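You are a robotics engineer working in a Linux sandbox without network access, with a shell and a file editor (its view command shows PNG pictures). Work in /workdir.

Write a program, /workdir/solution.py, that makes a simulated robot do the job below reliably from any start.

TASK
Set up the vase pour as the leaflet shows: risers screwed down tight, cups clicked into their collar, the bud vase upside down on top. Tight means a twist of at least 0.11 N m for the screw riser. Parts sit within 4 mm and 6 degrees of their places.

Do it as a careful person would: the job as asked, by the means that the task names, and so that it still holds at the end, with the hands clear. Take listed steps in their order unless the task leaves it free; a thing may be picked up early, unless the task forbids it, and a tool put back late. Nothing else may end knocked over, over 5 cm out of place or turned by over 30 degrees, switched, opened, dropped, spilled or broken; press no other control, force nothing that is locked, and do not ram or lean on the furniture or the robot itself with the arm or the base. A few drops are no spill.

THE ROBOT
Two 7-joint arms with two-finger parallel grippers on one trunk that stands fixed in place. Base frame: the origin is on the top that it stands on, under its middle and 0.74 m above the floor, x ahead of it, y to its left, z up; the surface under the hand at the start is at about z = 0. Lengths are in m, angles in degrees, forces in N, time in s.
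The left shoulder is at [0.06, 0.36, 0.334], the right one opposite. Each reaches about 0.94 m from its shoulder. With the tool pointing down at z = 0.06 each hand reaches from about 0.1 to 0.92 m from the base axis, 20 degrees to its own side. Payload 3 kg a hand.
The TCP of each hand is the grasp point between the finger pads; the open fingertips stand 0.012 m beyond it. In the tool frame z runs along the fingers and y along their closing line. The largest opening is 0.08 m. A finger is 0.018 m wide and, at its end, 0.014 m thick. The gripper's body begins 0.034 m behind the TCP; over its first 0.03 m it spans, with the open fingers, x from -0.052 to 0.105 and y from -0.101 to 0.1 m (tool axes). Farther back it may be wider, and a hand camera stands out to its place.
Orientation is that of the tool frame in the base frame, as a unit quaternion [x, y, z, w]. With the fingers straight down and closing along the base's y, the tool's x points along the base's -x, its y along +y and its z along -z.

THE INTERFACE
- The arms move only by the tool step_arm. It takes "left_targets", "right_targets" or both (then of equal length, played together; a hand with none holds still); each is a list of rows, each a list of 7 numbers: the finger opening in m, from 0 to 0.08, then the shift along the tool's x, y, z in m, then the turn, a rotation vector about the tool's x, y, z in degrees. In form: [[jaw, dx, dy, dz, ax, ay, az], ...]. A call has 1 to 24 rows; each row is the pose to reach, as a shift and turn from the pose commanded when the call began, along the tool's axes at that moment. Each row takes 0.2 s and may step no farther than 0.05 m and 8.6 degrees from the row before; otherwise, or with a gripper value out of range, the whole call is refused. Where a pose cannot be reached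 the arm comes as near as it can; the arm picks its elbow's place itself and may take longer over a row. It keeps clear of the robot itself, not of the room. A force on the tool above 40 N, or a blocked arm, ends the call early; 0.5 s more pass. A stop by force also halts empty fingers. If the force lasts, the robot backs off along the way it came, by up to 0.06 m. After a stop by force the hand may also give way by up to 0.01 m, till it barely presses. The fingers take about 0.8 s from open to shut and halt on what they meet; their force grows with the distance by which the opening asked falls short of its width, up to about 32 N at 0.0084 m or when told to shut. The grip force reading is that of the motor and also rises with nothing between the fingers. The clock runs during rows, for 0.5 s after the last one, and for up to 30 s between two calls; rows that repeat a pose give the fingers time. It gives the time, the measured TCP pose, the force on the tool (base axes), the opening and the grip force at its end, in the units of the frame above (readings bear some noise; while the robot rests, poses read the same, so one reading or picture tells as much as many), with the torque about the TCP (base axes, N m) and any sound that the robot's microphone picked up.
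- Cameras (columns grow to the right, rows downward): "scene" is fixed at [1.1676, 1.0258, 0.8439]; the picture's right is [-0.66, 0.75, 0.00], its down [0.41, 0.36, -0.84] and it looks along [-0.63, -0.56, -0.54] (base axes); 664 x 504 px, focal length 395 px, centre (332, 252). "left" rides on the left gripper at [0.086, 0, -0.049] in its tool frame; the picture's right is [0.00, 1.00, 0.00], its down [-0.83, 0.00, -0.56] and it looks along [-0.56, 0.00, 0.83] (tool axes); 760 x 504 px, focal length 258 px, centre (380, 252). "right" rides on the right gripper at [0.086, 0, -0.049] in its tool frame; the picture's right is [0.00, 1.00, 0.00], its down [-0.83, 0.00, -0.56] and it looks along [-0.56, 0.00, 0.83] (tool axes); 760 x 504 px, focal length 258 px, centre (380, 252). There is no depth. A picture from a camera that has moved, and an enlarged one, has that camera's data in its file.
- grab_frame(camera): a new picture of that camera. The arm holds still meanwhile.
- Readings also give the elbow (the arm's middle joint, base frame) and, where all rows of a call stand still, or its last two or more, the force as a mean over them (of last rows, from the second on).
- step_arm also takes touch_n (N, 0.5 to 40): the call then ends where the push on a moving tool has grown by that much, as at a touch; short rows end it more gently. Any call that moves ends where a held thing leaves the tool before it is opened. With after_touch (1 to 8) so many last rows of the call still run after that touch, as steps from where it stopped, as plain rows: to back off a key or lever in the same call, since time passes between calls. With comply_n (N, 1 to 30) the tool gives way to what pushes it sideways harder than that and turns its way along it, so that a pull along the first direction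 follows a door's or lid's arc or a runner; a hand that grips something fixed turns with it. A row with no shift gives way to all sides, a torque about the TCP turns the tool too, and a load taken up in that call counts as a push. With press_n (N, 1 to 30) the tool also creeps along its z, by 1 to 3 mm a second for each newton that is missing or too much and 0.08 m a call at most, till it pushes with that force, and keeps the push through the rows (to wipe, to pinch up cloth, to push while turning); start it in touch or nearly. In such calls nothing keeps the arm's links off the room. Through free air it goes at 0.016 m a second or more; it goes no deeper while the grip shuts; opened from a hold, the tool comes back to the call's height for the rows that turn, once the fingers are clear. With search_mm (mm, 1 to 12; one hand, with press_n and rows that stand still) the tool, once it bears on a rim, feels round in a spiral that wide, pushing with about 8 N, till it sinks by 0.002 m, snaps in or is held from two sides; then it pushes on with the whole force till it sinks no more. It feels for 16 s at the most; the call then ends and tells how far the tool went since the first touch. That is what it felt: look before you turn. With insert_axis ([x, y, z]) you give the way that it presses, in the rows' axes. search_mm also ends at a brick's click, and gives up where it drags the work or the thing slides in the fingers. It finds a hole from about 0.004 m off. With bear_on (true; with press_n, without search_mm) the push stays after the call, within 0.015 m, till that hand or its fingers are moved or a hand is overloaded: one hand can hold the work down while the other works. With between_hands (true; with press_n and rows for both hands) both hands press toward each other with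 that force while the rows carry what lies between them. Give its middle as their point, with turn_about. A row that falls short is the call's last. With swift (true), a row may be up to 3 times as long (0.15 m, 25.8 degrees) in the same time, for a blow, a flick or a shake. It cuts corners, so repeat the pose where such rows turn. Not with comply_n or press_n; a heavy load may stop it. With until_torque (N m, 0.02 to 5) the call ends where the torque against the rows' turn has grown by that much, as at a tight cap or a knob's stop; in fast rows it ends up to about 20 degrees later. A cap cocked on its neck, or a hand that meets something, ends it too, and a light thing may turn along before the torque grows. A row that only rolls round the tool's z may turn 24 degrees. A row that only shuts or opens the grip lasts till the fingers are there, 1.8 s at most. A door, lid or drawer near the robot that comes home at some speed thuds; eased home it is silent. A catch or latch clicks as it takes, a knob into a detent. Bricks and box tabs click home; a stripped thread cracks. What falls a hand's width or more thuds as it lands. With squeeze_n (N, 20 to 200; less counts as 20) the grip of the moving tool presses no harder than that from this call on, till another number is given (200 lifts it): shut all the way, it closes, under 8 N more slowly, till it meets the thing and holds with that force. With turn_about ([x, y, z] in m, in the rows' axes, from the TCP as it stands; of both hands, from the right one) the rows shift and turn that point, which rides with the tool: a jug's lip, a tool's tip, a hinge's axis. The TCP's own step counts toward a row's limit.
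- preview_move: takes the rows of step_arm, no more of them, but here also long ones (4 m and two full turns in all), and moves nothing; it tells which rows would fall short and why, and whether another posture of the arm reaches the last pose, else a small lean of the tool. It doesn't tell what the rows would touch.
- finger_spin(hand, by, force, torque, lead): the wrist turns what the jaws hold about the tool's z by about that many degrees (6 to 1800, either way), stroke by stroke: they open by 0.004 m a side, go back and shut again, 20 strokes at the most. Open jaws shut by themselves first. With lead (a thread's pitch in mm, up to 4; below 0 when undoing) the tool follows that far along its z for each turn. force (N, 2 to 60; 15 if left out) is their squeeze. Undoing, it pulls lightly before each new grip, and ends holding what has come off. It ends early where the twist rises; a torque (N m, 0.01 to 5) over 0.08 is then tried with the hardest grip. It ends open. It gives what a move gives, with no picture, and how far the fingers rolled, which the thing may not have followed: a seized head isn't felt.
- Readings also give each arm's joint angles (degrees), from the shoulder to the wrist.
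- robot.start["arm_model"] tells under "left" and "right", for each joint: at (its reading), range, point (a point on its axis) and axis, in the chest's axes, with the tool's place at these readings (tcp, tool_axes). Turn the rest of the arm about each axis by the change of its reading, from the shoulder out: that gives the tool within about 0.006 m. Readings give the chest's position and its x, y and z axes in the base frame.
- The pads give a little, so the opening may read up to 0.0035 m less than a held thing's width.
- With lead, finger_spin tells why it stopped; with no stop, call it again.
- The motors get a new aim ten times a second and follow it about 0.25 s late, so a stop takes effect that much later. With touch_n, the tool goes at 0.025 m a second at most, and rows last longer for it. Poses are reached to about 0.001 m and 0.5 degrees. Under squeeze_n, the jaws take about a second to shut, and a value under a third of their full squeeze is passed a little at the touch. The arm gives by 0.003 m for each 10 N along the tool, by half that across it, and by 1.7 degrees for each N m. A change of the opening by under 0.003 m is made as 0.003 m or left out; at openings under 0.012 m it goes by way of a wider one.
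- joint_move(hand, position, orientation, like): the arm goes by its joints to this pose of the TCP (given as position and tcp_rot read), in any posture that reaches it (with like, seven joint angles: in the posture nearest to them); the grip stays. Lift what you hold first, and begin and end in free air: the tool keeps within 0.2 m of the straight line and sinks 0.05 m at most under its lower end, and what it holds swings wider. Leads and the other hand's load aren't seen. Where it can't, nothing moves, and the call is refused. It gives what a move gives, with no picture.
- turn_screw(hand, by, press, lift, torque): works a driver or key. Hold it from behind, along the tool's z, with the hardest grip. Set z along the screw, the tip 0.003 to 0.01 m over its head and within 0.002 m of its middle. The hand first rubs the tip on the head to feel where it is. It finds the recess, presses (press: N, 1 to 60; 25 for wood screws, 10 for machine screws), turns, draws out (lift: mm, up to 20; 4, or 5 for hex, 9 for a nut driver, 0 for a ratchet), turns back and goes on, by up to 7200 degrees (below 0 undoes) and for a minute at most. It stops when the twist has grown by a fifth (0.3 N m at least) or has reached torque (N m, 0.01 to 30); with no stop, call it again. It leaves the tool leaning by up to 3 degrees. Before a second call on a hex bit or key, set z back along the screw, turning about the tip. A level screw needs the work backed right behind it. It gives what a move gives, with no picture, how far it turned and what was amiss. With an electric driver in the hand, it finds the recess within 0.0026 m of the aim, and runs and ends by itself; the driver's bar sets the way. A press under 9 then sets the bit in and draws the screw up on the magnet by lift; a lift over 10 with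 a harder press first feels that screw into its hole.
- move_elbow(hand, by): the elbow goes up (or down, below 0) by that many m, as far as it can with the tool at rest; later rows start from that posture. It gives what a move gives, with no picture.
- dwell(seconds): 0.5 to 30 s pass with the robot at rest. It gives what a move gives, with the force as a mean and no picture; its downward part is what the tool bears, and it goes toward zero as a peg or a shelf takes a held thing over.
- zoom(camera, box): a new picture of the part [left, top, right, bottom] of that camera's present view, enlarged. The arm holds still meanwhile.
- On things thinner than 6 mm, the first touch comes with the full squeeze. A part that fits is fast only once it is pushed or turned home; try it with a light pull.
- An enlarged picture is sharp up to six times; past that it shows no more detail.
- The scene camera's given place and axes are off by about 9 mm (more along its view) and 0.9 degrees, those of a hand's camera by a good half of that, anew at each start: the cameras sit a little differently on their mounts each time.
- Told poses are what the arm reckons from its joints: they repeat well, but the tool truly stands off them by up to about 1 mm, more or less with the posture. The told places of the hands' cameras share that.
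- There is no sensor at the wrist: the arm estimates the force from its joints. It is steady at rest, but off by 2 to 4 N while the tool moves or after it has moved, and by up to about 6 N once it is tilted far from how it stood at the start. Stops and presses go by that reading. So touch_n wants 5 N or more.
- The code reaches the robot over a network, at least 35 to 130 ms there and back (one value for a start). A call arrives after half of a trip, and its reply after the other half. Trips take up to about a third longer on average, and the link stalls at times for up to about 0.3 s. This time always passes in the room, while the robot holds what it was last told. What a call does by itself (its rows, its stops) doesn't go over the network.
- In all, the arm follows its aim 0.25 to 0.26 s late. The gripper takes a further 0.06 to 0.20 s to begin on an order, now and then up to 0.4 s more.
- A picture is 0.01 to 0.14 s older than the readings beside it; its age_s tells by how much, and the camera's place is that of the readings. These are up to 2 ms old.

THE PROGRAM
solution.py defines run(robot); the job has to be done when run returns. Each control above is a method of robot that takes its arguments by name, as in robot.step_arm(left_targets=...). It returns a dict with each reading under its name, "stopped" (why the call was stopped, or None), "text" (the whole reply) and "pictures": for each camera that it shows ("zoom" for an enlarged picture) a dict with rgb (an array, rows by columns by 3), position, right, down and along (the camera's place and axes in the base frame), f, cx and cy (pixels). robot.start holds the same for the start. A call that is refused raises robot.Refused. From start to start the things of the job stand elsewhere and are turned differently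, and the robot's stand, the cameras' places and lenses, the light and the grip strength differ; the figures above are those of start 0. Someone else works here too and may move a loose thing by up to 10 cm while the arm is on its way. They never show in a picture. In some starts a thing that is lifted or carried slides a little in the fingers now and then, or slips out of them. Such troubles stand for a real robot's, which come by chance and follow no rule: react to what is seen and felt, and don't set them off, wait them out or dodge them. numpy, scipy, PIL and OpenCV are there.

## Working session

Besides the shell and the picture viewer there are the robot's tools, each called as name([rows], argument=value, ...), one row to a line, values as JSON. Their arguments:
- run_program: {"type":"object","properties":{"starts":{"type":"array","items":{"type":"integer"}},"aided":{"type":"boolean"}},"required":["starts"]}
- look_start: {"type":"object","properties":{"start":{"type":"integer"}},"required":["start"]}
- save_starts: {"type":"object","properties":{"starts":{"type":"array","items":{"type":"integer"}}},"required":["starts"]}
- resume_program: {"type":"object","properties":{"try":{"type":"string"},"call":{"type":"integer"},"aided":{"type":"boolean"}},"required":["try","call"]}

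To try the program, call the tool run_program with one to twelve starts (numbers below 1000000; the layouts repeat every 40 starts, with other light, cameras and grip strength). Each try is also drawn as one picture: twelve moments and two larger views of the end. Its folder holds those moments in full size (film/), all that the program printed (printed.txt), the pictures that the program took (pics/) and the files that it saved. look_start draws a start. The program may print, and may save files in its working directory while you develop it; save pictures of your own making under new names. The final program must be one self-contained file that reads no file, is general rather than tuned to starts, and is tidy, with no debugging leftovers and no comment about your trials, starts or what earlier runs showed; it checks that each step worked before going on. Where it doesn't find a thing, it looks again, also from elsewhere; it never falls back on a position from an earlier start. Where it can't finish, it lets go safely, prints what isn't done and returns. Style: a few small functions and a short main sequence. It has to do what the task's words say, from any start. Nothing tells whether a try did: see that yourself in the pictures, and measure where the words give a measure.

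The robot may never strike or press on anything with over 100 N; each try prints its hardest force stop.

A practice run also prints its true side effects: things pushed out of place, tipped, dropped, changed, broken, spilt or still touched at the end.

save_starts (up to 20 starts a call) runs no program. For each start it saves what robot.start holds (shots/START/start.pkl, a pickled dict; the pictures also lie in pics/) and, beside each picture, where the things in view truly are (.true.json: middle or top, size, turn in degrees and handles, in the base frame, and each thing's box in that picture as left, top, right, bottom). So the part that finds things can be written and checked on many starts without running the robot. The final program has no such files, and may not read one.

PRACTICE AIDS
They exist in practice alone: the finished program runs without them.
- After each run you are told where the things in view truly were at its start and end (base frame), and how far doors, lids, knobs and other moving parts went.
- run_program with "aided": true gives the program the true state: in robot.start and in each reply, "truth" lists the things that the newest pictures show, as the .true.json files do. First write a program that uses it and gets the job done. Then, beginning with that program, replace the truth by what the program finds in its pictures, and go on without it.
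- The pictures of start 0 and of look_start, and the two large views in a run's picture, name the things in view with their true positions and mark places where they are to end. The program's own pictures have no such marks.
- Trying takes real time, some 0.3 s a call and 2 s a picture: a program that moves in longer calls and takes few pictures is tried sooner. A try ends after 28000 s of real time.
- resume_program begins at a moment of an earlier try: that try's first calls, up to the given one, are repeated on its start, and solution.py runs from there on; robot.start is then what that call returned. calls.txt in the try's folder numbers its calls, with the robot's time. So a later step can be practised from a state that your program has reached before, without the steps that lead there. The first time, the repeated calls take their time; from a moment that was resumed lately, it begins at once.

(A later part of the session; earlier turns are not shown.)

```bash
cd /workdir && cat src/f_world.py src/g_arm.py
```

```text
# ---------------------------------------------------------------- room to move

def rod(a, b, radius):
    """A row of balls, each as x, y, z and radius."""
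    return np.linspace([*a, radius], [*b, radius], 2 + int(np.linalg.norm(np.subtract(a, b)) / radius))


def beads(points, radius):
    return np.column_stack([points, np.full(len(points), radius)])


PALM = np.vstack([rod((x, -y, z), (x, y, z), radius) for x, y, z, radius in (
    (0, 0.078, -0.068, 0.036), (0.011, 0.092, -0.046, 0.014), (-0.011, 0.092, -0.046, 0.014),
    (-0.044, 0.01, -0.05, 0.013), (-0.04, 0.01, -0.072, 0.019), (0.08, 0.008, -0.071, 0.029),
    (0.045, 0.005, -0.09, 0.026), (0, 0, -0.135, 0.05), (0, 0, -0.175, 0.052), (0, 0, -0.22, 0.056))])


def hand_balls(jaw, held=None):
    """Balls in the tool frame that cover the hand and what it holds."""
    spots = np.array(list(product((-1, 0, 1), (-1, 1), (-1, 1))))
    fingers = np.vstack([middle + spots * half for middle, half in finger_boxes(jaw)])
    return np.vstack([PALM, beads(fingers, 0.001), beads(held.skin if held else np.zeros((0, 3)), 0)])


def carried(balls, poses):
    """Balls of a moving frame at each of its poses."""
    points = balls[:, :3] @ poses[:, :3, :3].transpose(0, 2, 1) + poses[:, None, :3, 3]
    return np.concatenate([points, np.broadcast_to(balls[:, 3:], (*points.shape[:2], 1))], 2)


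def arm_balls(chain, postures, hand):
    """Balls that cover hand, wrist and forearm in each posture."""
    poses, joints, directions = chain.forward(postures)
    wrist = [(joints[:, 5] + side * directions[:, 5], 0.07) for side in (-0.06, -0.02, 0.02, 0.06)]
    forearm = [(joints[:, 5] + t * (joints[:, 3] - joints[:, 5]), 0.08 + 0.02 * t) for t in np.linspace(0.17, 1, 6)]
    return np.concatenate([carried(hand, poses), np.stack([beads(*link) for link in wrist + forearm], 1)], 1)


def gap_between(a, b):
    """For two sets of balls, or two equally long series of them, how far they stay apart."""
    apart = np.linalg.norm(a[..., :, None, :3] - b[..., None, :, :3], axis=-1)
    return (apart - a[..., :, None, 3] - b[..., None, :, 3]).min((-1, -2))


PAN_PIECES = [cuboid((0, 0, -0.007), (0.25, 0.2, 0.006)),
              *(cuboid((side * 0.126, 0, 0), (0.022, 0.218, 0.02)) for side in (-1, 1)),
              *(cuboid((0, side * 0.0985, 0), (0.273, 0.022, 0.02)) for side in (-1, 1)),
              *(post(stud - Z * 0.01, 0.006, STUD_TIP) for stud in STUDS)]


class Scene:
    """What is known of the desk: furniture that stays, the pan, the parts built on it and the loose ones."""

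    def __init__(self):
        self.fixed, self.boards, self.built, self.loose = [], [], [], []
        self.pan, self.desk, self.cleared = None, None, []

    def obstacles(self):
        pan = [Thing(piece.kind, self.pan.T @ piece.T) for piece in PAN_PIECES] if self.pan else []
        return [*self.fixed, *self.boards, *pan, *self.built, *self.loose]

    def gaps(self, balls, without=()):
        """For each set of balls, how far it stays from the desk and from each obstacle (told up to 0.05 m)."""
        points, radii = balls[..., :3], balls[..., 3]
        gaps = [(points[..., 2] - radii).min(-1)]
        for thing in self.obstacles():
            if thing not in without:
                local = apply(inverse(thing.T), points)
                near = (np.abs(local) - thing.kind.half).max(-1) < radii + 0.05
                gap = np.full(radii.shape, 0.05)
                gap[near] = thing.kind.distance(local[near]) - radii[near]
                gaps.append(gap.min(-1))
        return np.minimum(np.stack(gaps, -1), 0.05)

    def risk(self, balls, without=()):
        """For each set of balls, a cost that grows as things come close and is infinite where they touch."""
        gaps = self.gaps(balls, without)
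        return np.where(gaps.min(-1) > 0, np.exp(-np.abs(gaps) / 0.005).sum(-1), np.inf)

    def drop(self, thing):
        """How far a thing is above the desk, a board, the pan's floor or the canvas; below 0 if sunk in."""
        skin, floor = thing.skin, 0
        for other in self.obstacles():
            if other.kind in (BOARD, CANVAS, PAN_PIECES[0].kind) and other.middle[2] < thing.middle[2] - 0.005:
                over = (np.abs(apply(inverse(other.T), skin)) < other.kind.half)[:, :2].all(1)
                floor = np.maximum(floor, over * (other.middle[2] + other.kind.half[2]))
        return (skin[:, 2] - floor).min()

    def doubt(self, thing):
        """A cost for a pose in which a thing floats or is sunk."""
        on_stud = self.pan and min(flat_gap(thing.middle, stud) for stud in apply(self.pan.T, STUDS)) < 0.006
        return 0.25 * (thing.axis[2] < 0.9) if on_stud else np.clip(40 * (abs(self.drop(thing)) - 0.003), 0, 0.25)

    def on_pan(self, x, y, z):
        """The pose of the pan's axes at x and y from its middle and z above the desk."""
        return self.pan.T @ pose((x, y, z - self.pan.middle[2]))

    def move_pan(self, T):
        for thing in self.built:
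            thing.T = T @ inverse(self.pan.T) @ thing.T
        self.pan.T = T

    def free_spots(self, thing, near, count=5):
        """Level places with room around them where a thing can be put down, the best first."""
        spots = floor_grid((0.3, 0.76), (-0.52, 0.53), 0, 0.015).reshape(-1, 3)
        spots = spots[[cv2.pointPolygonTest(self.desk, tuple(spot[:2]), True) > 0.05 + thing.kind.reach for spot in spots]]
        for board in self.boards:
            inside = (np.abs(apply(inverse(board.T), spots)) - board.kind.half)[:, :2].max(1)
            spots[inside < 0, 2] = board.kind.height
            spots = spots[np.abs(inside) > thing.kind.reach]
        others = [other for other in self.obstacles() if other is not thing and other not in self.boards]
        room = np.min([np.minimum(other.distance(spots + Z * 0.015), other.distance(spots + Z * 0.25) - 0.09)
                       for other in others], 0) - thing.kind.reach
        score = np.where(room > 0.012, np.minimum(room, 0.09), -1) - 0.15 * np.linalg.norm(spots - near, axis=1)
        best = []
        while len(best) < count and score.max() > -1:
            best.append(spots[score.argmax()])
            score[np.linalg.norm(spots - best[-1], axis=1) < 0.07] = -1
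        return best


# ---------------------------------------------------------------- the arms

DETOURS = [np.radians([turn_in, -lift, 0, bend, 0, wrist, 0]) for lift, bend, wrist, turn_in in sorted(
    product((0, 12, 25, 45), (0, 20, -20), (0, 35), (0, 15, -15)), key=np.linalg.norm)]


class Arm:
    """One arm with its hand and camera; held is the thing in the fingers, posed in the tool frame."""

    def __init__(self, robot, side, scene):
        self.robot, self.side, self.scene, self.chain = robot, side, scene, Chain(robot.start, side)
        self.mirror = np.array([1, 1 if side == "right" else -1, 1])
        self.fix, self.gain, self.jaw, self.held, self.other = np.eye(4), np.ones(3), OPEN, None, None
        self.read(robot.start)

    def read(self, reply):
        side = self.side
        self.T = pose(reply[f"{side}_position"], Rotation.from_quat(reply[f"{side}_tcp_rot"]).as_matrix())
        self.q, self.width = np.radians(reply[f"{side}_joint angles"]), reply[f"{side}_width"]
        if self.held and self.width < 0.5 * self.held.kind.half[1]:
            name, self.held = self.held.kind.name, None
            raise Trouble(f"the {name} is no longer in the fingers")

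    def call(self, control, **arguments):
        try:
            reply = getattr(self.robot, control)(**arguments)
        except self.robot.Refused as refusal:
            raise Trouble(f"{control} was refused: {refusal}") from None
        self.read(reply)
        return reply

    def rows(self, poses):
        moves = [inverse(self.T) @ T for T in poses]
        rows = [[self.jaw, *T[:3, 3], *Rotation.from_matrix(T[:3, :3]).as_rotvec(degrees=True)] for T in moves]
        return {f"{self.side}_targets": np.array(rows).tolist()}

    def set_jaw(self, jaw, **options):
        if jaw != self.jaw:
            self.jaw = jaw
            self.call("step_arm", **self.rows([self.T] * 2), **options)

    def slide(self, goal, step=0.025, **options):
        """Moves the tool toward goal in a straight line; tells whether nothing stopped it."""
        poses = line(self.T, goal, step, 7)
        return not any(self.call("step_arm", **self.rows(poses[k:k + 24]), **options)["stopped"]
                       for k in range(0, len(poses), 24))

    def move(self, goal, **options):
        """A slide that has to arrive."""
        if np.abs(goal - self.T).max() > 0.0005:
            if not self.slide(goal, **options) or np.linalg.norm((goal - self.T)[:3, 3]) > 0.005:
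                raise Trouble(f"the {self.side} hand was held up")

    def is_clear(self, postures, balls, margin=0.0, without=()):
        return self.scene.gaps(arm_balls(self.chain, postures, balls), without).min() > margin

    def way(self, posture, T, shift):
        """The postures on a straight way from T, or None."""
        return self.chain.follow(posture, [T, *line(T, shifted(T, shift), 0.015, 7)])

    def posture(self, T, balls, exits=(Z * 0.01,), margin=0.0, without=()):
        """A posture that reaches T and can leave it by each of the shifts in exits, or None."""
        for posture in self.chain.postures(T):
            ways = [self.way(posture, T, shift) for shift in exits]
            if all(way is not None and self.is_clear(way, balls, margin, without) for way in ways):
                return posture

    def swing(self, posture):
        """Goes to a posture by the joints, in pieces short enough to keep to the way that was checked."""
        pieces = 1 + int(np.abs(posture - self.q)[:6].max() / 1.2)
        stops = np.linspace(self.q, posture, pieces + 1)[1:]
        for q, T in zip(stops, self.chain.forward(stops)[0]):
            reply = self.call("joint_move", hand=self.side, position=T[:3, 3].tolist(), like=np.degrees(q).tolist(),
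                              orientation=Rotation.from_matrix(T[:3, :3]).as_quat().tolist())
            if reply["stopped"]:
                raise Trouble(f"the {self.side} arm was held up")

    def can_swing(self, stops, balls):
        """Whether the arm keeps a safe gap, less only near the ends, when it swings through the postures in stops."""
        postures = np.vstack([np.linspace(a, b, 4 + int(np.abs(a - b).max() / 0.07)) for a, b in zip(stops, stops[1:])])
        balls = arm_balls(self.chain, postures, balls)
        other = arm_balls(self.other.chain, self.other.q[None], PALM[::3])
        gaps, tips = np.column_stack([self.scene.gaps(balls), gap_between(balls, other)]), balls[:, len(PALM), :3]
        need = [gaps[end] - 0.2 * np.abs(gaps[end]) + 0.15 * np.linalg.norm(tips - tips[end], axis=1)[:, None] for end in (0, -1)]
        return np.all(gaps >= np.minimum(np.minimum(*need), 0.03)) and self.chain.room(postures).min() > 2

    def travel(self, goal, posture):
        """Goes to goal, rising and sinking at the ends and bending its way as far as the things between ask for."""
        balls, ends = hand_balls(self.jaw, self.held), []
        for level in (0, 0.11, 0.16, 0.23, 0.33):
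            rise, sink = (Z * max(level - T[2, 3], 0) for T in (self.T, goal))
            up, down = self.way(self.q, self.T, rise), self.way(posture, goal, sink)
            if up is not None and down is not None and self.is_clear(down, balls):
                ends.append((rise, sink, up[-1], down[-1]))
        for detour, (rise, sink, first, last) in product(DETOURS, ends):
            stops = [first, (first + last) / 2 + detour, last] if detour.any() else [first, last]
            if self.can_swing(stops, balls):
                self.move(shifted(self.T, rise))
                for stop in stops[1:]:
                    self.swing(stop)
                return self.move(goal) if sink.any() else None
        raise Trouble(f"no free way for the {self.side} arm")

    def approach(self, T, posture, shift):
        """Travels to where a straight move back along shift ends at T."""
        self.travel(shifted(T, shift), self.way(posture, T, shift)[-1])

    def retreat(self, shifts):
        """Moves by the first of the shifts that leaves room, or else by the one that leaves the most."""
        balls, options = hand_balls(self.jaw), []
        for shift in shifts:
            way = self.way(self.q, self.T, shift)
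            if way is not None:
                options.append((min(self.scene.gaps(arm_balls(self.chain, way[1:], balls)).min(), 0), shift))
        if options:
            self.move(shifted(self.T, max(options, key=lambda option: option[0])[1]), step=0.015)

    def park(self):
        """Makes room for the other arm."""
        if self.T[1, 3] * self.mirror[1] > -0.39 or self.T[2, 3] < 0.3:
            for x, y in product((0.42, 0.52), (-0.46, -0.4)):
                rest = pose(self.mirror * (x, y, 0.34), downward(0))
                if (posture := self.posture(rest, PALM)) is not None:
                    return self.travel(rest, posture)

    def look(self):
        picture = self.robot.grab_frame(camera=self.side)["pictures"][self.side]
        return View.of(picture, self.width, self.fix, self.gain)

    def look_from(self, tools):
        """A view from each of the tool poses that can be reached."""
        self.set_jaw(OPEN)
        views = []
        for T in tools:
            posture = self.posture(T, hand_balls(OPEN), margin=0.03)
            if posture is not None:
                self.travel(T, posture)
                views.append(self.look())
        return views

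    def inspect(self, thing):
        """Two close views of a thing, from either side."""
        heights = max(0.2, 1.8 * thing.kind.reach) + np.array([0, 0.06, 0.13])
        outward = bearing(thing.middle - self.chain.points[0])
        for height, aside, yaw, back in product(heights, (0, 0.5, -0.5), outward + np.array([0, 40, -40]), (0.1, 0.5, -0.2)):
            eyes = [thing.middle + height * (Z + turn(Z, yaw) @ (-back, aside + side, 0)) for side in (-0.55, 0.55)]
            tools = [eye_pose(eye, yaw, 22 - 50 * back) for eye in eyes]
            if all(self.posture(T, hand_balls(OPEN), margin=0.03) is not None for T in tools):
                return self.look_from(tools)
        raise Trouble(f"no place to see the {thing.kind.name} from")


def arm_for(arms, point):
    """The arm on the side of point, with the other one parked."""
    arm = arms[int(point[1] > 0.1)]
    arm.other.park()
    return arm


def move_together(arms, paths, **options):
    """Plays a path for each arm, of equal lengths; tells whether nothing stopped them."""
    for k in range(0, len(paths[0]), 24):
        rows = [arm.rows(path[k:k + 24]) for arm, path in zip(arms, paths)]
        reply = arms[0].call("step_arm", **rows[0], **rows[1], **options)
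        arms[1].read(reply)
        if reply["stopped"]:
            return False
    return True
```

```bash
cd /workdir && cat src/h_survey.py src/i_handle.py
```

```text
# ---------------------------------------------------------------- looking over the desk

# Eye, yaw and pitch of the right hand's views; the left hand takes their mirror images.
CROSSING_VIEWS = [((0.56, 0.01, 0.3), 200, 30), ((0.51, 0.09, 0.29), 110, 52), ((0.44, -0.17, 0.3), 60, 0),
                  ((0.52, 0, 0.3), -40, 30), ((0.48, -0.05, 0.36), 0, 25)]
SURVEY_VIEWS = [((0.42, -0.2, 0.4), 0, 22), ((0.62, -0.14, 0.37), 20, 28), ((0.62, -0.44, 0.37), 0, 28),
                ((0.42, -0.44, 0.39), 0, 22)]
OTHER_STANDPOINTS = [(0, 0, 0), (-0.06, 0.07, 0.05), (0.07, 0.03, -0.03)]
PARTS = {CANVAS: 1, WIDE: 1, VASE: 1, SLIM: 1, RISER: 4, COLLAR: 1, LEVEL: 1}
TEAL_STAIN = np.array([-0.063, 0.013, -0.004])


def tour(arms, side, stations, shift=(0, 0, 0)):
    arm = arms[side]
    arm.other.park()
    return arm.look_from([eye_pose(arm.mirror * np.add(eye, shift), arm.mirror[1] * yaw, pitch)
                          for eye, yaw, pitch in stations])


def first_look(arms, shift):
    """Calibrates both hand cameras; gives each one's survey views, and the crossing views of both."""
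    sides, crossing = [], []
    for side, arm in enumerate(arms):
        close, wide = tour(arms, side, CROSSING_VIEWS, shift), tour(arms, side, SURVEY_VIEWS, shift)
        arm.fix, arm.gain = calibrate(close + wide)
        sides.append([replace(view, fix=arm.fix, gain=arm.gain) for view in wide])
        crossing += [replace(view, fix=arm.fix, gain=arm.gain) for view in close]
    return sides, crossing


def find_pan(views):
    """The pan, with its x axis pointing away from the teal stain, as in the leaflet."""
    for pan in search(PAN, 1, views):
        stain = TEAL_STAIN + floor_grid((-0.012, 0.012), (-0.012, 0.012), 0, 0.002)
        return Thing(PAN, max((pan.T, pan.T @ pose(rot=turn(Z, 180))),
                              key=lambda T: occupied(views, "teal", apply(T, stain)).sum()))
    raise Trouble("the pan is not in sight")


def blobs(mask, grid, least):
    """The flat coordinates of the cells of each connected patch that has least cells or more."""
    count, labels = cv2.connectedComponents(cv2.morphologyEx(mask.astype(np.uint8), cv2.MORPH_OPEN, np.ones((2, 2))))
    return [np.float32(grid[labels == k, :2]) for k in range(1, count) if np.sum(labels == k) >= least]


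def map_room(scene, views, crossing):
    """Notes the pan, the desk's outline, the boards and all that must not be touched."""
    pan = find_pan(views)
    known = search(CANVAS, 1, views, [pan], 0.036, ANY_MOTION)
    leaflet = search(LEAFLET, 1, views + crossing, [pan, *known], least=0.35)
    boards = search(BOARD, 2, views, least=0.2)
    grid = floor_grid((0.1, 0.95), (-0.85, 0.7), 0.002, 0.01)
    wood = blobs(occupied(views, "wood", grid) > 0.4, grid, 200)
    if not (known and leaflet and wood and len(boards) == 2):
        raise Trouble("the canvas, the leaflet or a parts board is not in sight")
    desk = cv2.convexHull(np.vstack(wood))
    (_, wall), (front, left) = desk[:, 0].min(0), desk[:, 0].max(0)
    strange = np.min([thing.distance(grid + Z * 0.02) for thing in [pan, *known, *leaflet]], 0) > 0.045
    strange &= (grid[..., 0] < front - 0.02) & (grid[..., 1] > wall + 0.02) & (grid[..., 1] < left - 0.2)
    cloth = occupied(views, "grey", grid + Z * 0.02) - occupied(views, "blue", grid + Z * 0.02) > 0.6
    heaps = blobs(cloth & strange, grid, 60)
    scene.fixed = [*leaflet, cuboid((0.5, wall - 0.035, 0.5), (1.4, 0.1, 1)),
                   cuboid((0, 0, -0.02), (0.15, 0.1, 0.049), known[0].T),
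                   *(post(np.array([0.05, y, 0]), 0.11, 0.14) for y in (-0.36, 0.36)),
                   *(cuboid((0, 0, 0.085), (*size, 0.17), pose((*middle, 0), turn(Z, yaw)))
                     for middle, size, yaw in map(cv2.minAreaRect, heaps))]
    scene.pan, scene.boards, scene.desk = pan, boards, desk


def find_parts(scene, sides, found):
    """Adds to found the loose parts that the views show, on the desk, in the pan or on the canvas."""
    for kind, count in PARTS.items():
        near, far = sides[::-1] if kind in (CANVAS, WIDE, VASE) else sides
        for views, ground in product((near, far), (0.036, 0.047, 0.012) if kind is CANVAS else (0.006, 0.064)):
            known = [*scene.built, *found, *([] if kind is CANVAS else scene.fixed)]
            missing = count - sum(thing.kind is kind for thing in scene.built + found)
            if missing > 0:
                found += [thing for thing in search(kind, missing, views, known, ground, ANY_MOTION, doubt=scene.doubt)
                          if cv2.pointPolygonTest(scene.desk, tuple(thing.middle[:2]), True) > -0.03]


def survey(arms, scene):
    """Finds the pan and all loose parts, looking again from elsewhere while one is missing."""
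    found = []
    for shift in OTHER_STANDPOINTS:
        try:
            if scene.pan:
                sides = [tour(arms, side, SURVEY_VIEWS, shift) for side in (0, 1)]
                follow_pan(scene, sides[0] + sides[1])
            else:
                sides, crossing = first_look(arms, shift)
                map_room(scene, sides[0] + sides[1], crossing)
        except Trouble as trouble:
            print("Looking again:", trouble)
            continue
        find_parts(scene, sides, found)
        scene.loose = list(found)
        if len(scene.built + found) == sum(PARTS.values()):
            return
    if not scene.pan:
        raise Trouble("the desk could not be made out")


def follow_pan(scene, views):
    """Notes where the pan is now; what is built on it has gone along."""
    pan, backing = best_fit(PAN, [scene.pan.T], views, outline(views, PAN.paint), FLAT_MOTION)
    if backing < 0.5:
        pan = find_pan(views)
        if pan.T[:3, 0] @ scene.pan.T[:3, 0] < 0:
            pan.T = pan.T @ pose(rot=turn(Z, 180))
    scene.move_pan(pan.T)


def look_closely(arm, thing):
    """Close views of a thing; the loose things around it must be where they were."""
    views = arm.inspect(thing)
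    for other in arm.scene.loose:
        if np.linalg.norm(other.middle - thing.middle) < 0.2 and all(vacated(other, view) for view in views):
            raise Trouble(f"the {other.kind.name} has moved")
    return views


def locate_pan(arm):
    follow_pan(arm.scene, look_closely(arm, arm.scene.pan))


def measure(arm, thing, doubt=None):
    """Looks closely at a thing and notes its pose."""
    seen, backing = refit(thing, look_closely(arm, thing), doubt)
    if backing < 0.4:
        raise Trouble(f"the {thing.kind.name} is not where it was")
    thing.T = seen.T


def locate(arm, thing):
    """Measures a thing that lies about, which may be either way round and must touch the ground."""
    measure(arm, thing, arm.scene.doubt)
    drop = arm.scene.drop(thing)
    thing.T = shifted(thing.T, -Z * drop * (abs(drop) < 0.004))
    return thing


# ---------------------------------------------------------------- picking and placing

BACK_OFF, LIFT = 0.06, 0.04
END_GRIP = {RISER: 0.022, SLIM: 0.095, WIDE: 0.058, COLLAR: 0.0245, LEVEL: 0.016}
SIDE_GRIPS = {RISER: (0.022, 0.027), SLIM: (0.07, 0.085, 0.1), WIDE: (0.025, 0.045), COLLAR: (0.008,),
              VASE: (0.045, 0.03, 0.06), LEVEL: (0.016,)}
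STANDING_TILTS = {RISER: (0, 8, -8, 16, -16)}


class Blocked(Trouble):
    """The hand has no room at a point."""

    def __init__(self, text, point):
        super().__init__(text)
        self.point = point


def grip_at(kind, height, pitch, short=0.003):
    """The tool in a thing's frame, a little short of its axis at height; at pitch 0 it comes from the thing's top."""
    return pose(Z * (height - kind.height / 2), downward(0, pitch)) @ pose(-Z * short)


def end_grips(kind):
    return [(grip_at(kind, END_GRIP[kind], pitch), abs(pitch) / 8) for pitch in (0, 10, -10, 20, -20, 30, -30)]


def side_grips(kind):
    """Grips across a thing's axis, each with its cost; shallow ones and, on a riser, those end to end come last."""
    grips = [(grip_at(kind, height, pitch), 0.2 * rank)
             for rank, height in enumerate(SIDE_GRIPS[kind]) for pitch in np.arange(-180, 180, 7.5)]
    grips += [(grip_at(kind, SIDE_GRIPS[kind][0], pitch, 0.007), 1.5) for pitch in (75, 90, 105, -75, -90, -105)]
    return grips + [(pose(X * 0.003, axes(-X, side * Y)), 2.5) for side in (-1, 1) if kind is RISER]


def opening(kind, grip):
    return min(OPEN, np.ptp(kind.skin @ grip[:3, 1]) + 0.015)


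def spins(kind, step):
    return [pose(rot=turn(Z, a)) for a in range(0, 360, step if kind.round else 180)]


def grip_frames(thing):
    """The frames, all alike to a thing's shape, whose y axis is level enough to close the fingers along."""
    T = pose(thing.middle, axes(thing.axis, Z + 0.001 * X)) if thing.kind.round else thing.T
    return [(T @ spin, 4 * abs((T @ spin)[2, 1])) for spin in spins(thing.kind, 15) if abs((T @ spin)[2, 1]) < 0.4]


def goal_frames(kind, T):
    return [(T @ spin, 0) for spin in spins(kind, 15)]


def resting_frames(kind, spots, tilts):
    """Frames in which a thing touches the ground at one of the spots, with a cost for leaning."""
    if not spots:
        raise Trouble(f"no free spot for the {kind.name}")
    return [(rested(kind, turn(Z, yaw) @ turn(Y, tilt), spot), 0.1 * rank + (wrap(tilt, 90) / 12) ** 2)
            for rank, spot in enumerate(spots) for yaw in range(0, 360, 30) for tilt in tilts]


def ranked(arm, frames, grip, balls, without):
    """The frames in which the hand has room for a grip, each after its cost, the cheapest first."""
    tools = np.array([T for T, _ in frames]) @ grip
    outward = unit((tools[:, :3, 3] - arm.chain.points[0]) * (X + Y))
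    cost = [cost for _, cost in frames] + np.arccos(np.clip(-tools[:, 2, 2], -1, 1)) ** 2
    cost += np.sum((0.15 * tools[:, :3, 0] - 0.5 * tools[:, :3, 2]) * outward, 1)
    possible = np.flatnonzero((tools[:, 2, 2] < 0.4) & ((tools[:, 2] @ np.c_[PALM[:, :3], np.ones(len(PALM))].T - PALM[:, 3]).min(1) > 0))
    if len(possible):
        cost[possible] += arm.scene.risk(carried(balls, tools[possible]), without)
    return sorted(((cost[k], frames[k][0]) for k in possible if np.isfinite(cost[k])), key=lambda pair: pair[0])


def best_reachable(arm, options, grip, balls, lift, without):
    """Cost, frame and posture of the best of the ranked frames that the arm can come to and leave."""
    best = np.inf, None, None
    for cost, frame in options[:16]:
        if cost + 0.4 < best[0]:
            tool = frame @ grip
            posture = arm.posture(tool, balls, (-BACK_OFF * tool[:3, 2], lift * Z), without=without)
            if posture is not None and cost + arm.chain.strain(posture) < best[0]:
                best = cost + arm.chain.strain(posture), frame, posture
    return best


def plan_pick(arm, thing, grips, goals, depth):
    """The grip, frame and posture with which the arm best takes a thing to bring it to one of the goals."""
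    frames, plans, best = grip_frames(thing), [], (np.inf,)
    for grip, cost in grips if frames else ():
        balls = hand_balls(opening(thing.kind, grip))
        picks = ranked(arm, frames, grip, balls, ())
        puts = picks and ranked(arm, goals, grip, balls, [thing])
        if puts:
            plans.append((cost + picks[0][0] + puts[0][0], cost, grip, balls, picks, puts))
    for bound, cost, grip, balls, picks, puts in sorted(plans, key=lambda plan: plan[0])[:20]:
        if bound + 0.6 < best[0]:
            pick_cost, frame, posture = best_reachable(arm, picks, grip, balls, LIFT, [thing])
            if pick_cost < np.inf:
                cost += pick_cost + best_reachable(arm, puts, grip, balls, depth + 0.02, [thing])[0]
                best = (cost, grip, frame, posture) if cost < best[0] else best
    if best[0] == np.inf:
        at_goal = not any(ranked(arm, goals, grip, hand_balls(opening(thing.kind, grip)), [thing]) for grip, _ in grips)
        raise Blocked(f"no room to handle the {thing.kind.name}", goals[0][0][:3, 3] if at_goal else thing.middle)
    return best[1:]


def plan_put(arm, kind, grip, goals, depth):
    """The goal and posture at which the arm best holds a thing with a grip."""
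    balls = hand_balls(opening(kind, grip))
    cost, goal, posture = best_reachable(arm, ranked(arm, goals, grip, balls, ()), grip, balls, depth + 0.02, ())
    if cost == np.inf:
        raise Blocked(f"no room for the hand at the {kind.name}'s place", goals[0][0][:3, 3])
    return goal, posture


def reach_for(arm, thing, tool, posture):
    """Brings the open fingers round a thing, after a last look that it is still there."""
    arm.set_jaw(opening(thing.kind, inverse(thing.T) @ tool))
    arm.approach(tool, posture, -BACK_OFF * tool[:3, 2])
    if vacated(thing, arm.look()):
        raise Trouble(f"the {thing.kind.name} has moved")
    arm.move(tool, touch_n=8)


def pick(arm, thing, grips, goals, depth=0.0):
    kind = thing.kind
    grip, frame, posture = plan_pick(arm, thing, grips, goals, depth)
    reach_for(arm, thing, frame @ grip, posture)
    arm.set_jaw(0, squeeze_n=200 if kind in (RISER, LEVEL) else 20)
    held = Thing(kind, inverse(grip))
    if abs(held.distance(Y * arm.width / 2 + np.outer((-0.006, 0.003, 0.012), Z)).min()) > 0.005:
        raise Trouble(f"the fingers did not close on the {kind.name} as they should")
    arm.held = held
    arm.scene.loose.remove(thing)
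    arm.move(shifted(arm.T, LIFT * Z), step=0.012)


def sight_held(arm, view):
    """Notes how the held thing sits between the pads; gives by how far that differs from before."""
    before, (x, y, z) = Thing(arm.held.kind, arm.T @ arm.held.T), arm.T[:3, :3].T
    free = np.array([[*x, 0, 0, 0], [*z, 0, 0, 0], [0, 0, 0, *y]])
    starts = [shifted(arm.T @ pose(rot=turn(Y, pitch)) @ arm.held.T, -Z * sag) for pitch in (0, 20, -20) for sag in (0, 0.01)]
    seen, backing = best_fit(before.kind, starts, [view], outline([view], before.kind.paint), free)
    if backing < 0.25:
        raise Trouble(f"the {before.kind.name} does not show in the fingers")
    arm.held = Thing(before.kind, inverse(arm.T) @ seen.T)
    return np.linalg.norm(seen.skin - before.skin, axis=1).max()


def hover(arm, goals, depth=0.0, base=None):
    """Carries the held thing over the best of the goals; gives the tool pose that puts it there."""
    for _ in range(4):
        grip = inverse(arm.held.T)
        goal, posture = plan_put(arm, arm.held.kind, grip, goals, depth)
        arm.approach(goal @ grip, posture, Z * (depth + 0.02))
        view = arm.look()
        if base and vacated(base, view):
            raise Trouble(f"the {base.kind.name} has moved")
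        if sight_held(arm, view) < 0.004:
            return goal @ inverse(arm.held.T)
    raise Trouble(f"the {arm.held.kind.name} keeps sliding in the fingers")


def lower(arm, tool, depth=0.0):
    """Lowers the held thing into place till it touches; gives how far above tool that was."""
    if depth is not None:
        arm.move(shifted(tool, Z * (depth + 0.006)), step=0.01)
    if arm.slide(shifted(tool, Z * 0.002), step=0.002, touch_n=5):
        arm.slide(shifted(tool, -Z * 0.002), step=0.001, touch_n=5)
    return arm.T[2, 3] - tool[2, 3]


def let_go(arm):
    """Opens the fingers and notes the thing as loose."""
    held, arm.held = arm.held, None
    thing = Thing(held.kind, arm.T @ held.T)
    arm.set_jaw(opening(held.kind, inverse(held.T)))
    arm.scene.loose.append(thing)
    return thing


def back_off(arm):
    arm.retreat([-BACK_OFF * arm.T[:3, 2], BACK_OFF * unit(Z - arm.T[:3, 2]), BACK_OFF * Z])


def put_down(arm, goals):
    lower(arm, hover(arm, goals))
    thing = let_go(arm)
    back_off(arm)
    if thing.kind.round and abs(thing.axis[2]) > 0.9:
        thing.T = rested(thing.kind, axes(Z * thing.axis[2]), thing.middle * (X + Y) + Z * thing.skin[:, 2].min())
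    return thing


def shift_to_spot(arm, thing, tilts):
    """Sets a thing down on a free spot, with its axis at one of the tilts from upright."""
    spots = arm.scene.free_spots(thing, (2 * thing.middle + arm.scene.pan.middle) / 3)
    goals = resting_frames(thing.kind, spots, tilts)
    pick(arm, thing, side_grips(thing.kind), goals)
    return put_down(arm, goals)


def make_room(arms, scene, point):
    """Moves the loose thing that most crowds a point to a free spot, the same way up."""
    things = [thing for thing in scene.loose if thing.kind is not CANVAS and thing.distance(point) < 0.2
              and all(flat_gap(thing.middle, spot) > 0.015 for spot in scene.cleared)]
    for thing in sorted(things, key=lambda thing: thing.distance(point) - thing.middle[2]):
        arm = arm_for(arms, thing.middle)
        tilt = 90 * round(angle(locate(arm, thing).axis, Z) / 90)
        with suppress(Blocked):
            return scene.cleared.append(shift_to_spot(arm, thing, {tilt, -tilt % 360}).middle)
    raise Trouble("nothing can be moved out of the way")


def stand_up(arms, thing):
    """Turns a thing onto its foot, by way of lying if it stands on its head; gives it, located, with its arm."""
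    for _ in range(5):
        arm = arm_for(arms, thing.middle)
        tilt = angle(locate(arm, thing).axis, Z)
        if tilt < 28:
            return arm, thing
        thing = shift_to_spot(arm, thing, STANDING_TILTS.get(thing.kind, (0,)) if tilt < 140 else (90, -90))
    raise Trouble(f"the {thing.kind.name} does not stay upright")
```

```bash
cd /workdir && cat src/j_canvas.py src/k_job.py src/x_dev.py
```

```text
# ---------------------------------------------------------------- carrying the canvas between both hands

CORNER_JAW, CORNER_PLAY, CLAMP_FORCE = 0.04, 0.008, 10
CANVAS_BALLS = beads(floor_grid((-0.092, 0.093), (-0.069, 0.07), 0, 0.023).reshape(-1, 3), 0.0085)


def corner_grips(corner):
    """Tool poses in the canvas's frame with the fingers astride a corner, each with its cost."""
    outward = unit(corner)
    edge = CANVAS.half * (corner - Z) - outward * CORNER_JAW / 2
    return [(pose(edge + Z * up, downward(bearing(outward), lean)) @ pose((-0.009, 0, -finger), turn(Z, spin)),
             abs(lean - 15) / 30 + 400 * up)
            for up, finger in ((0, 0.005), (0.005, 0.012)) for lean in (5, 15, 25, 35) for spin in (0, 180)]


def carry_path(start, goal, height):
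    """The canvas's poses on the way up, across and down."""
    stops = [start, *(shifted(T, Z * (height - T[2, 3])) for T in (start, goal)), goal]
    return np.array([T for a, b in zip(stops, stops[1:]) for T in line(a, b, 0.015, 4)])


def corner_plans(arm, canvas, corner, path):
    """Cost, grip, first posture and body of each way in which an arm can hold a corner along a path."""
    balls, plans = hand_balls(CORNER_JAW), []
    for grip, cost in corner_grips(corner):
        clear = shifted(grip, unit(corner * CANVAS.half) * CORNER_PLAY)
        if arm.scene.risk(carried(balls, path[[0, -1]] @ clear), [canvas]).max() < np.inf:
            for posture in arm.chain.postures(canvas.T @ grip)[:4]:
                postures = arm.chain.follow(posture, path @ grip)
                if postures is not None and arm.is_clear(postures, balls, without=[canvas]):
                    plans.append((cost + arm.chain.strain(postures).max(), grip, posture, arm_balls(arm.chain, postures[::3], PALM[::3])))
    return plans


def plan_carry(arms, canvas, place):
    """The goal, the carrying height, and each arm's grip and posture that keep the arms farthest from trouble."""
    options = []
    for spin, (a, b), height in product(spins(CANVAS, 180), product((-1, 1), repeat=2), (0.1, 0.145)):
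        corner, goal = a * X + b * Y, place @ spin
        path = carry_path(canvas.T, goal, height)
        if (canvas.T[:3, :3] @ corner)[1] < 0 and arms[0].scene.gaps(carried(CANVAS_BALLS, path[3:-3]), [canvas]).min() > 0.005:
            for right, left in product(*(corner_plans(arm, canvas, side * corner, path) for arm, side in zip(arms, (1, -1)))):
                gap = gap_between(right[3], left[3]).min()
                if gap > 0.02:
                    options.append((right[0] + left[0] + 0.1 / gap + 5 * height, goal, height, (right[1:3], left[1:3])))
    if not options:
        raise Blocked("no room to carry the canvas", canvas.middle)
    return min(options, key=lambda option: option[0])[1:]


def span(arms):
    """The level direction from the right hand to the left one."""
    return unit((arms[1].T - arms[0].T)[:3, 3] * (X + Y))


def draw_together(arms, by, **options):
    """Moves each hand toward the other one."""
    paths = [line(arm.T, shifted(arm.T, side * by * span(arms)), 0.001, 7) for arm, side in zip(arms, (1, -1))]
    return move_together(arms, [path[-min(map(len, paths)):] for path in paths], **options)


def clamp_force(arms):
    reply = arms[0].call("dwell", seconds=0.5)
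    return np.subtract(reply["left_force"], reply["right_force"]) @ span(arms) / 2


def held_canvas(arms, grips):
    """The canvas's pose as the two hands that clamp it give it."""
    corners = [apply(arm.T, apply(inverse(grip), grip[:3, 3])) for arm, grip in zip(arms, grips)]
    frames = [arm.T @ inverse(grip) for arm, grip in zip(arms, grips)]
    have, want = corners[1] - corners[0], frames[0][:3, :3] @ (grips[1] - grips[0])[:3, 3]
    return pose((frames[0] + frames[1])[:3, 3] / 2, turn(Z, bearing(have) - bearing(want)) @ frames[0][:3, :3])


def clamp(arms, canvas, holds):
    """Brings the fingers astride two opposite corners and presses them toward each other."""
    for arm in arms:
        arm.park()
    for arm, (grip, posture) in zip(arms[::-1], holds[::-1]):
        tool = canvas.T @ grip
        arm.set_jaw(CORNER_JAW)
        arm.approach(tool, posture, BACK_OFF * Z + CORNER_PLAY * unit((tool[:3, 3] - canvas.middle) * (X + Y)))
        if vacated(canvas, arm.look()):
            raise Trouble("the canvas has moved")
    for arm in arms:
        arm.move(shifted(arm.T, -BACK_OFF * Z), touch_n=8)
    slack = clamp_force(arms)
    draw_together(arms, CORNER_PLAY - 0.002)
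    for _ in range(8):
        if clamp_force(arms) - slack > CLAMP_FORCE:
            return
        draw_together(arms, 0.001)
    raise Trouble("the hands did not meet the canvas")


def carry(arms, grips, poses, **options):
    """Takes the clamped canvas through poses; tells whether nothing stopped it."""
    now = inverse(held_canvas(arms, grips))
    return move_together(arms, [[T @ now @ arm.T for T in poses] for arm in arms], **options)


def unclamp(arms):
    draw_together(arms, -CORNER_PLAY - 0.002)
    for arm in arms:
        arm.retreat([BACK_OFF * Z, -BACK_OFF * arm.T[:3, 2]])


def lay_canvas(arms, canvas, place):
    """Carries the canvas to its place and lets it down there."""
    goal, height, holds = plan_carry(arms, canvas, place)
    grips = [grip for grip, _ in holds]
    clamp(arms, canvas, holds)
    try:
        above = shifted(goal, Z * 0.016)
        if not carry(arms, grips, carry_path(held_canvas(arms, grips), above, height)):
            raise Trouble("the canvas was held up on its way")
        clamp_force(arms)
        carry(arms, grips, [above] * 2)
    finally:
        now = held_canvas(arms, grips)
        carry(arms, grips, line(now, shifted(now, Z * (goal[2, 3] - 0.002 - now[2, 3])), 0.001, 7), touch_n=5)
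        canvas.T = held_canvas(arms, grips)
        unclamp(arms)


# ---------------------------------------------------------------- the steps of the leaflet

CANVAS_TOP, LEVEL_OFFSET, TRIES = 0.064, -0.08, 10
SEAT_DEPTH = {RISER: STUD_TIP - THREAD_START, COLLAR: 0.011, SLIM: 0.011, VASE: 0.098}


def loose(scene, kind):
    things = [thing for thing in scene.loose if thing.kind is kind]
    if not things:
        raise Trouble(f"no {kind.name} is in sight")
    return things


def accept(scene, thing):
    scene.loose.remove(thing)
    scene.built.append(thing)


def place_of(scene, kind):
    """Where the next part belongs."""
    if kind is RISER:
        return scene.on_pan(*STUDS[len(scene.built), :2], THREAD_START + kind.height / 2)
    if kind is CANVAS:
        return scene.on_pan(0, 0, CANVAS_TOP - kind.height / 2)
    if kind in (LEVEL, WIDE):
        play = (scene.built[len(STUDS)].middle - scene.pan.middle) * (X + Y)
        place = scene.on_pan(LEVEL_OFFSET * (kind is LEVEL), 0, CANVAS_TOP + kind.height / 2)
        return shifted(place, play / 2) @ pose(rot=turn(Z, 90))
    base = scene.built[-1]
    return pose(base.middle + Z * ((base.kind.height + kind.height) / 2 - SEAT_DEPTH[kind]), axes(-Z if kind is VASE else Z))


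def sits_at(thing, place, gap, degrees=3, rise=0.005):
    askew = max(angle(thing.axis, place[:3, 2]), 0 if thing.kind.round else abs(wrap(angle(thing.T[:3, 0], place[:3, 0]), 180)))
    return flat_gap(thing.middle, place[:3, 3]) < gap and abs(thing.middle[2] - place[2, 3]) < rise and askew < degrees


def elbow_room(scene, thing):
    return min(other.distance(thing.skin).min() for other in [*scene.loose, *scene.fixed, scene.pan] if other is not thing)


def bring(arm, thing, place, grips, base=None):
    """Takes a thing to its place, feeling for the seat if it has one, and lets go."""
    goals, depth = goal_frames(thing.kind, place), SEAT_DEPTH.get(thing.kind, 0)
    pick(arm, thing, grips, goals, depth)
    tool = hover(arm, goals, depth, base)
    if lower(arm, tool, depth) > 0.6 * depth > 0:
        arm.call("step_arm", **arm.rows([arm.T] * 3), press_n=8, search_mm=4, insert_axis=(-arm.T[2, :3]).tolist())
        if lower(arm, shifted(arm.T, Z * (tool - arm.T)[2, 3]), None) > 0.6 * depth:
            raise Trouble(f"the {thing.kind.name} did not slip into its seat")
    thing = let_go(arm)
    back_off(arm)
    return thing


def come_over(arm, thing, height, jaw):
    """Brings the fingers, pointing down, over a standing thing; gives the tool pose at height above its foot."""
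    grip = grip_at(thing.kind, height, 0, 0)
    frames, balls = goal_frames(thing.kind, pose(thing.middle)), hand_balls(jaw)
    _, frame, posture = best_reachable(arm, ranked(arm, frames, grip, balls, [thing]), grip, balls, LIFT, [thing])
    if frame is None:
        raise Blocked(f"no room over the {thing.kind.name}", thing.middle)
    arm.set_jaw(jaw)
    arm.approach(frame @ grip, posture, Z * 0.03)
    return frame @ grip


def touch_top(arm, thing, top):
    """Sets the fingertips on the face of a thing that is top above its foot; gives that face's height."""
    tool = come_over(arm, thing, top + FINGERTIP, 0.023)
    arm.move(shifted(tool, Z * 0.014))
    if arm.slide(shifted(tool, -Z * 0.012), step=0.002, touch_n=5):
        raise Trouble(f"the fingertips did not meet the {thing.kind.name}")
    return arm.T[2, 3] - FINGERTIP


def screw_down(arm, riser):
    """Turns a riser that sits on its stud till the twist rises, and feels that it is down on the nut."""
    arm.move(come_over(arm, riser, END_GRIP[RISER] + 0.003, 0.052), touch_n=8)
    for _ in range(4):
        reply = arm.call("finger_spin", hand=arm.side, by=1200, torque=TIGHT, lead=THREAD_PITCH * 1000)
        if "twist" in (reply["stopped"] or ""):
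            break
    arm.jaw = arm.width
    back_off(arm)
    riser.T = pose(riser.middle * (X + Y) + Z * (NUT_TOP + RISER.height / 2))
    foot = touch_top(arm, riser, RISER_BODY) - RISER_BODY
    back_off(arm)
    if "twist" not in (reply["stopped"] or "") or abs(foot - NUT_TOP) > 0.002:
        raise Trouble("the riser is not tight on its nut")


def fit_riser(arms, scene, kind):
    there = [riser for riser in loose(scene, kind) if sits_at(riser, place_of(scene, kind), 0.006, 15, 0.015)]
    if there:
        arm, riser = arm_for(arms, there[0].middle), there[0]
    else:
        arm, riser = stand_up(arms, max(loose(scene, kind), key=lambda r: elbow_room(scene, r) + 0.1 * (r.axis[2] > 0.9)))
        locate_pan(arm)
        riser = bring(arm, riser, place_of(scene, kind), end_grips(kind))
    screw_down(arm, riser)
    accept(scene, riser)


def fit_canvas(arms, scene, kind):
    canvas = loose(scene, kind)[0]
    for _ in range(3):
        locate_pan(arm_for(arms, scene.pan.middle))
        measure(arm_for(arms, canvas.middle), canvas)
        if sits_at(canvas, place_of(scene, kind), 0.0035, 2, 0.003):
            return accept(scene, canvas)
        lay_canvas(arms, canvas, place_of(scene, kind))
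    raise Trouble("the canvas does not lie flat on the risers")


def stand_on_canvas(arms, scene, kind):
    arm, thing = stand_up(arms, loose(scene, kind)[0])
    for _ in range(3):
        if sits_at(thing, place_of(scene, kind), 0.002):
            return accept(scene, thing)
        thing = bring(arm, thing, place_of(scene, kind), end_grips(kind))
        measure(arm, thing)
    raise Trouble(f"the {kind.name} does not stay in its place")


def press_home(arm, thing):
    """Pushes on a thing's top, harder and harder, till it clicks."""
    top = touch_top(arm, thing, thing.kind.height)
    for _ in range(9):
        reply = arm.call("step_arm", **arm.rows([shifted(arm.T, -Z * 0.0015)] * 3))
        if reply["stopped"] or "click" in reply["text"]:
            break
    arm.slide(shifted(arm.T, Z * 0.02), step=0.005)
    back_off(arm)


def click_on(arms, scene, kind):
    thing, base = loose(scene, kind)[0], scene.built[-1]
    arm = arm_for(arms, thing.middle)
    if not sits_at(thing, place_of(scene, kind), 0.005, 10, 0.008):
        arm, thing = stand_up(arms, thing)
        measure(arm, base)
        thing = bring(arm, thing, place_of(scene, kind), end_grips(kind), base)
    press_home(arm, thing)
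    measure(arm, thing)
    accept(scene, thing)


def cap_with_vase(arms, scene, kind):
    vase, base = loose(scene, kind)[0], scene.built[-1]
    arm = arm_for(arms, vase.middle)
    measure(arm, base)
    vase = bring(arm, locate(arm, vase), place_of(scene, kind), side_grips(kind), base)
    measure(arm, vase)
    accept(scene, vase)


STEPS = [*[(RISER, fit_riser)] * len(STUDS), (CANVAS, fit_canvas), (LEVEL, stand_on_canvas), (WIDE, stand_on_canvas),
         (COLLAR, click_on), (SLIM, click_on), (VASE, cap_with_vase)]


def recover(arms, scene):
    """Puts down what is held, frees the hands and looks over the desk anew."""
    for arm in arms:
        if arm.held:
            arm.move(shifted(arm.T, LIFT * Z))
            spots = scene.free_spots(arm.held, arm.T[:3, 3])
            put_down(arm, resting_frames(arm.held.kind, spots, (0, 90, -90)))
        elif arm.T[2, 3] < 0.08:
            arm.set_jaw(max(arm.jaw, min(OPEN, arm.width + 0.015)))
            back_off(arm)
    survey(arms, scene)


def attempt(step, arms, scene, *arguments):
    """Does a step; after trouble it sorts things out and tries again."""
    trouble = None
    for _ in range(TRIES):
        try:
            if isinstance(trouble, Blocked) and not any(arm.held for arm in arms):
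                make_room(arms, scene, trouble.point)
            elif trouble:
                recover(arms, scene)
            return step(arms, scene, *arguments)
        except Trouble as latest:
            trouble = latest
            print("Trying again:", trouble)
    raise trouble


def run(robot):
    scene = Scene()
    arms = [Arm(robot, side, scene) for side in ("right", "left")]
    arms[0].other, arms[1].other = arms[::-1]
    try:
        attempt(survey, arms, scene)
        for kind, step in STEPS:
            attempt(step, arms, scene, kind)
    except Trouble as trouble:
        print(f"Not done ({trouble}):", ", ".join(kind.name for kind, _ in STEPS[len(scene.built):]))
    for arm in arms:
        with suppress(Trouble):
            arm.park()


# ---- development logging
import pickle, time, base64, traceback, builtins
LOGF = open('log.txt', 'w'); DEV = dict(truth=[], clock=0, n=0, views=[], arms=None)
def log(*a):
    builtins.print('%d|%.0f' % (DEV['n'], DEV['clock']), *a, file=LOGF, flush=True)
def print(*a):
    log('PRINT', *a)
    if str(a[0]).startswith('Not'): builtins.print(*a)
TN = {'riser': 'screw riser', 'slim cup': 'slim cup', 'wide cup': 'wide cup', 'collar': 'cup collar', 'vase': 'bud vase', 'level': 'pocket level', 'canvas': 'white canvas', 'pan': 'drip pan'}
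def mm(v): return '[' + ' '.join('%.1f' % (x * 1000) for x in v) + ']'
def versus(th):
    s = '%s %s tilt %.1f yaw %.1f' % (th.kind.name, mm(th.middle), angle(th.axis, Z), bearing(th.axis if th.kind.round else th.T[:3, 0]))
    T = [t for t in DEV['truth'] if t['name'] == TN.get(th.kind.name)]
    if T:
        t = min(T, key=lambda t: np.linalg.norm(t['centre'] - th.middle))
        s += ' | err %s tilt %s yaw %s' % (mm(th.middle - t['centre'] + (0.004 * Z if th.kind is PAN else 0)), t['tilt'], t['yaw'])
    return s
def wrapfn(owner, name, after):
    inner = owner[name] if isinstance(owner, dict) else getattr(owner, name)
    def outer(*a, **k):
        r = inner(*a, **k); after(r, *a, **k); return r
    owner.__setitem__(name, outer) if isinstance(owner, dict) else setattr(owner, name, outer)
class Spy:
    def __init__(s, robot): s.robot = robot; s.start = robot.start; s.Refused = robot.Refused
    def __getattr__(s, name):
        def f(**k):
            DEV['n'] += 1
            try: r = getattr(s.robot, name)(**k)
            except s.Refused as e:
                log('  REFUSED', name, e); raise
            DEV['clock'] = r.get('clock', DEV['clock'])
            if r.get('truth') and name == 'grab_frame': DEV['truth'] = r['truth']
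            if name != 'grab_frame':
                sides = [x for x in ('right', 'left') if x + '_targets' in k or k.get('hand') == x]
                extra = [l for l in r['text'].split('\n') if l and not l.startswith(('left_', 'right_', 'chest', 'clock', 'head', 'left joints', 'right joints'))]
                opt = {a: b for a, b in k.items() if a not in ('left_targets', 'right_targets', 'hand', 'position', 'orientation', 'like', 'insert_axis')}
                log('  ', name, opt or '', *('%s %s w%.1f F%s Tz%s' % (x[0], mm(r[x + '_position']), r[x + '_width'] * 1000, r[x + '_force'], r[x + '_wrist_torque'][2]) for x in sides), extra or '')
            return r
        return f
G = globals()
wrapfn(G, 'refit', lambda r, th, v, d=None: log('refit', versus(r[0]), 'sup %.2f' % r[1], 'moved', mm(r[0].middle - th.middle)))
wrapfn(G, 'plan_pick', lambda r, arm, th, *a: log('plan', arm.side, th.kind.name, 'tool tilt %.0f cam z %.2f pitch %.0f at %s' % (angle((r[1] @ r[0])[:3, 2], -Z), (r[1] @ r[0])[2, 0], angle(r[0][:3, 2], -Z), mm((r[1] @ r[0])[:3, 3]))))
def dump(tag, **k):
    pickle.dump(k, open('%s_%03d.pkl' % (tag, DEV['n']), 'wb'))
def raw(v): return dict(rgb=cv2.imencode('.png', v.rgb)[1], told=v.told, f=v.f, middle=v.middle, jaw=v.jaw, fix=v.fix, gain=v.gain)
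_sight = sight_held
def sight_held(arm, view):
    th = Thing(arm.held.kind, arm.T @ arm.held.T)
    T = [t for t in DEV['truth'] if t['name'] == TN.get(th.kind.name)]
    t = min(T, key=lambda t: np.linalg.norm(t['centre'] - th.middle)) if T else None
    dump('held', view=raw(view), tool=arm.T, held=arm.held.T, kind=th.kind.name, truth=t)
    if t: log('held', versus(th), 'truth-expected in tool', mm(arm.T[:3, :3].T @ (t['centre'] - th.middle)))
    if REAL_SIGHT:
        r = _sight(arm, view); log('held seen: changed %.1f' % (r * 1000), versus(Thing(th.kind, arm.T @ arm.held.T))); return r
    if t and np.linalg.norm(t['centre'] - th.middle) > 0.004:
        arm.held = Thing(th.kind, inverse(arm.T) @ pose(t['centre'], th.T[:3, :3])); return 1
    return 0
REAL_SIGHT = False
wrapfn(G, 'follow_pan', lambda r, sc, v: log('pan', versus(sc.pan)))
wrapfn(G, 'touch_top', lambda r, *a: log('top at %.1f' % (r * 1000)))
wrapfn(G, 'clamp_force', lambda r, *a: log('clamp %.1f' % r))
wrapfn(G, 'plan_carry', lambda r, arms, c, p: log('carry', r[1], 'turn %.0f' % wrap(bearing(r[0][:3, 0]) - bearing(c.T[:3, 0])), [(mm((c.T @ g)[:3, 3]), round(angle(g[:3, 2], -Z)), round(g[2, 0], 2)) for g, _ in r[2]]))
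wrapfn(G, 'lay_canvas', lambda r, arms, c, p: log('laid', versus(c), 'place', mm(p[:3, 3])))
wrapfn(G, 'lower', lambda r, *a, **k: log('lowered, above goal %.1f' % (r * 1000)))
wrapfn(G, 'survey', lambda r, arms, sc: log('survey', *('\n     ' + versus(t) for t in [sc.pan, *sc.loose])))
def save_state(arms, scene, tag):
    def tt(t): return (t.kind.name, t.T, t.kind.half)
    st = dict(cam=[(a.fix, a.gain) for a in arms], pan=scene.pan.T, desk=scene.desk, **{k: [tt(t) for t in getattr(scene, k)] for k in ('fixed', 'boards', 'built', 'loose')})
    pickle.dump(st, open('state_%s_call%d.pkl' % (tag, DEV['n']), 'wb'))
def load_state(arms, scene, blob):
    st = pickle.loads(base64.b64decode(blob)); K = {k.name: k for k in (*PARTS, PAN, BOARD, LEAFLET)}
    for a, (f, g) in zip(arms, st['cam']): a.fix, a.gain = f, g; a.jaw = OPEN if a.width > 0.078 else a.width
    scene.pan, scene.desk = Thing(PAN, st['pan']), st['desk']
    for k in ('fixed', 'boards', 'built', 'loose'):
        setattr(scene, k, [Thing(K[n], T) if n in K else cuboid((0, 0, 0), 2 * h, T) for n, T, h in st[k]])
_attempt, _run = attempt, run
def attempt(step, arms, scene, *a):
    k = DEV['k'] = DEV.get('k', -1) + 1
    if STATE and k == 0: load_state(arms, scene, STATE)
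    if not FIRST <= k <= LAST or k in SKIP: return
    log('=== STEP', k, step.__name__, 'cpu %.0f' % time.process_time())
    _attempt(step, arms, scene, *a); save_state(arms, scene, k)
def run(robot):
    try: _run(Spy(robot))
    except Exception:
        log(traceback.format_exc()); raise
    log('END cpu %.0f' % time.process_time())
```

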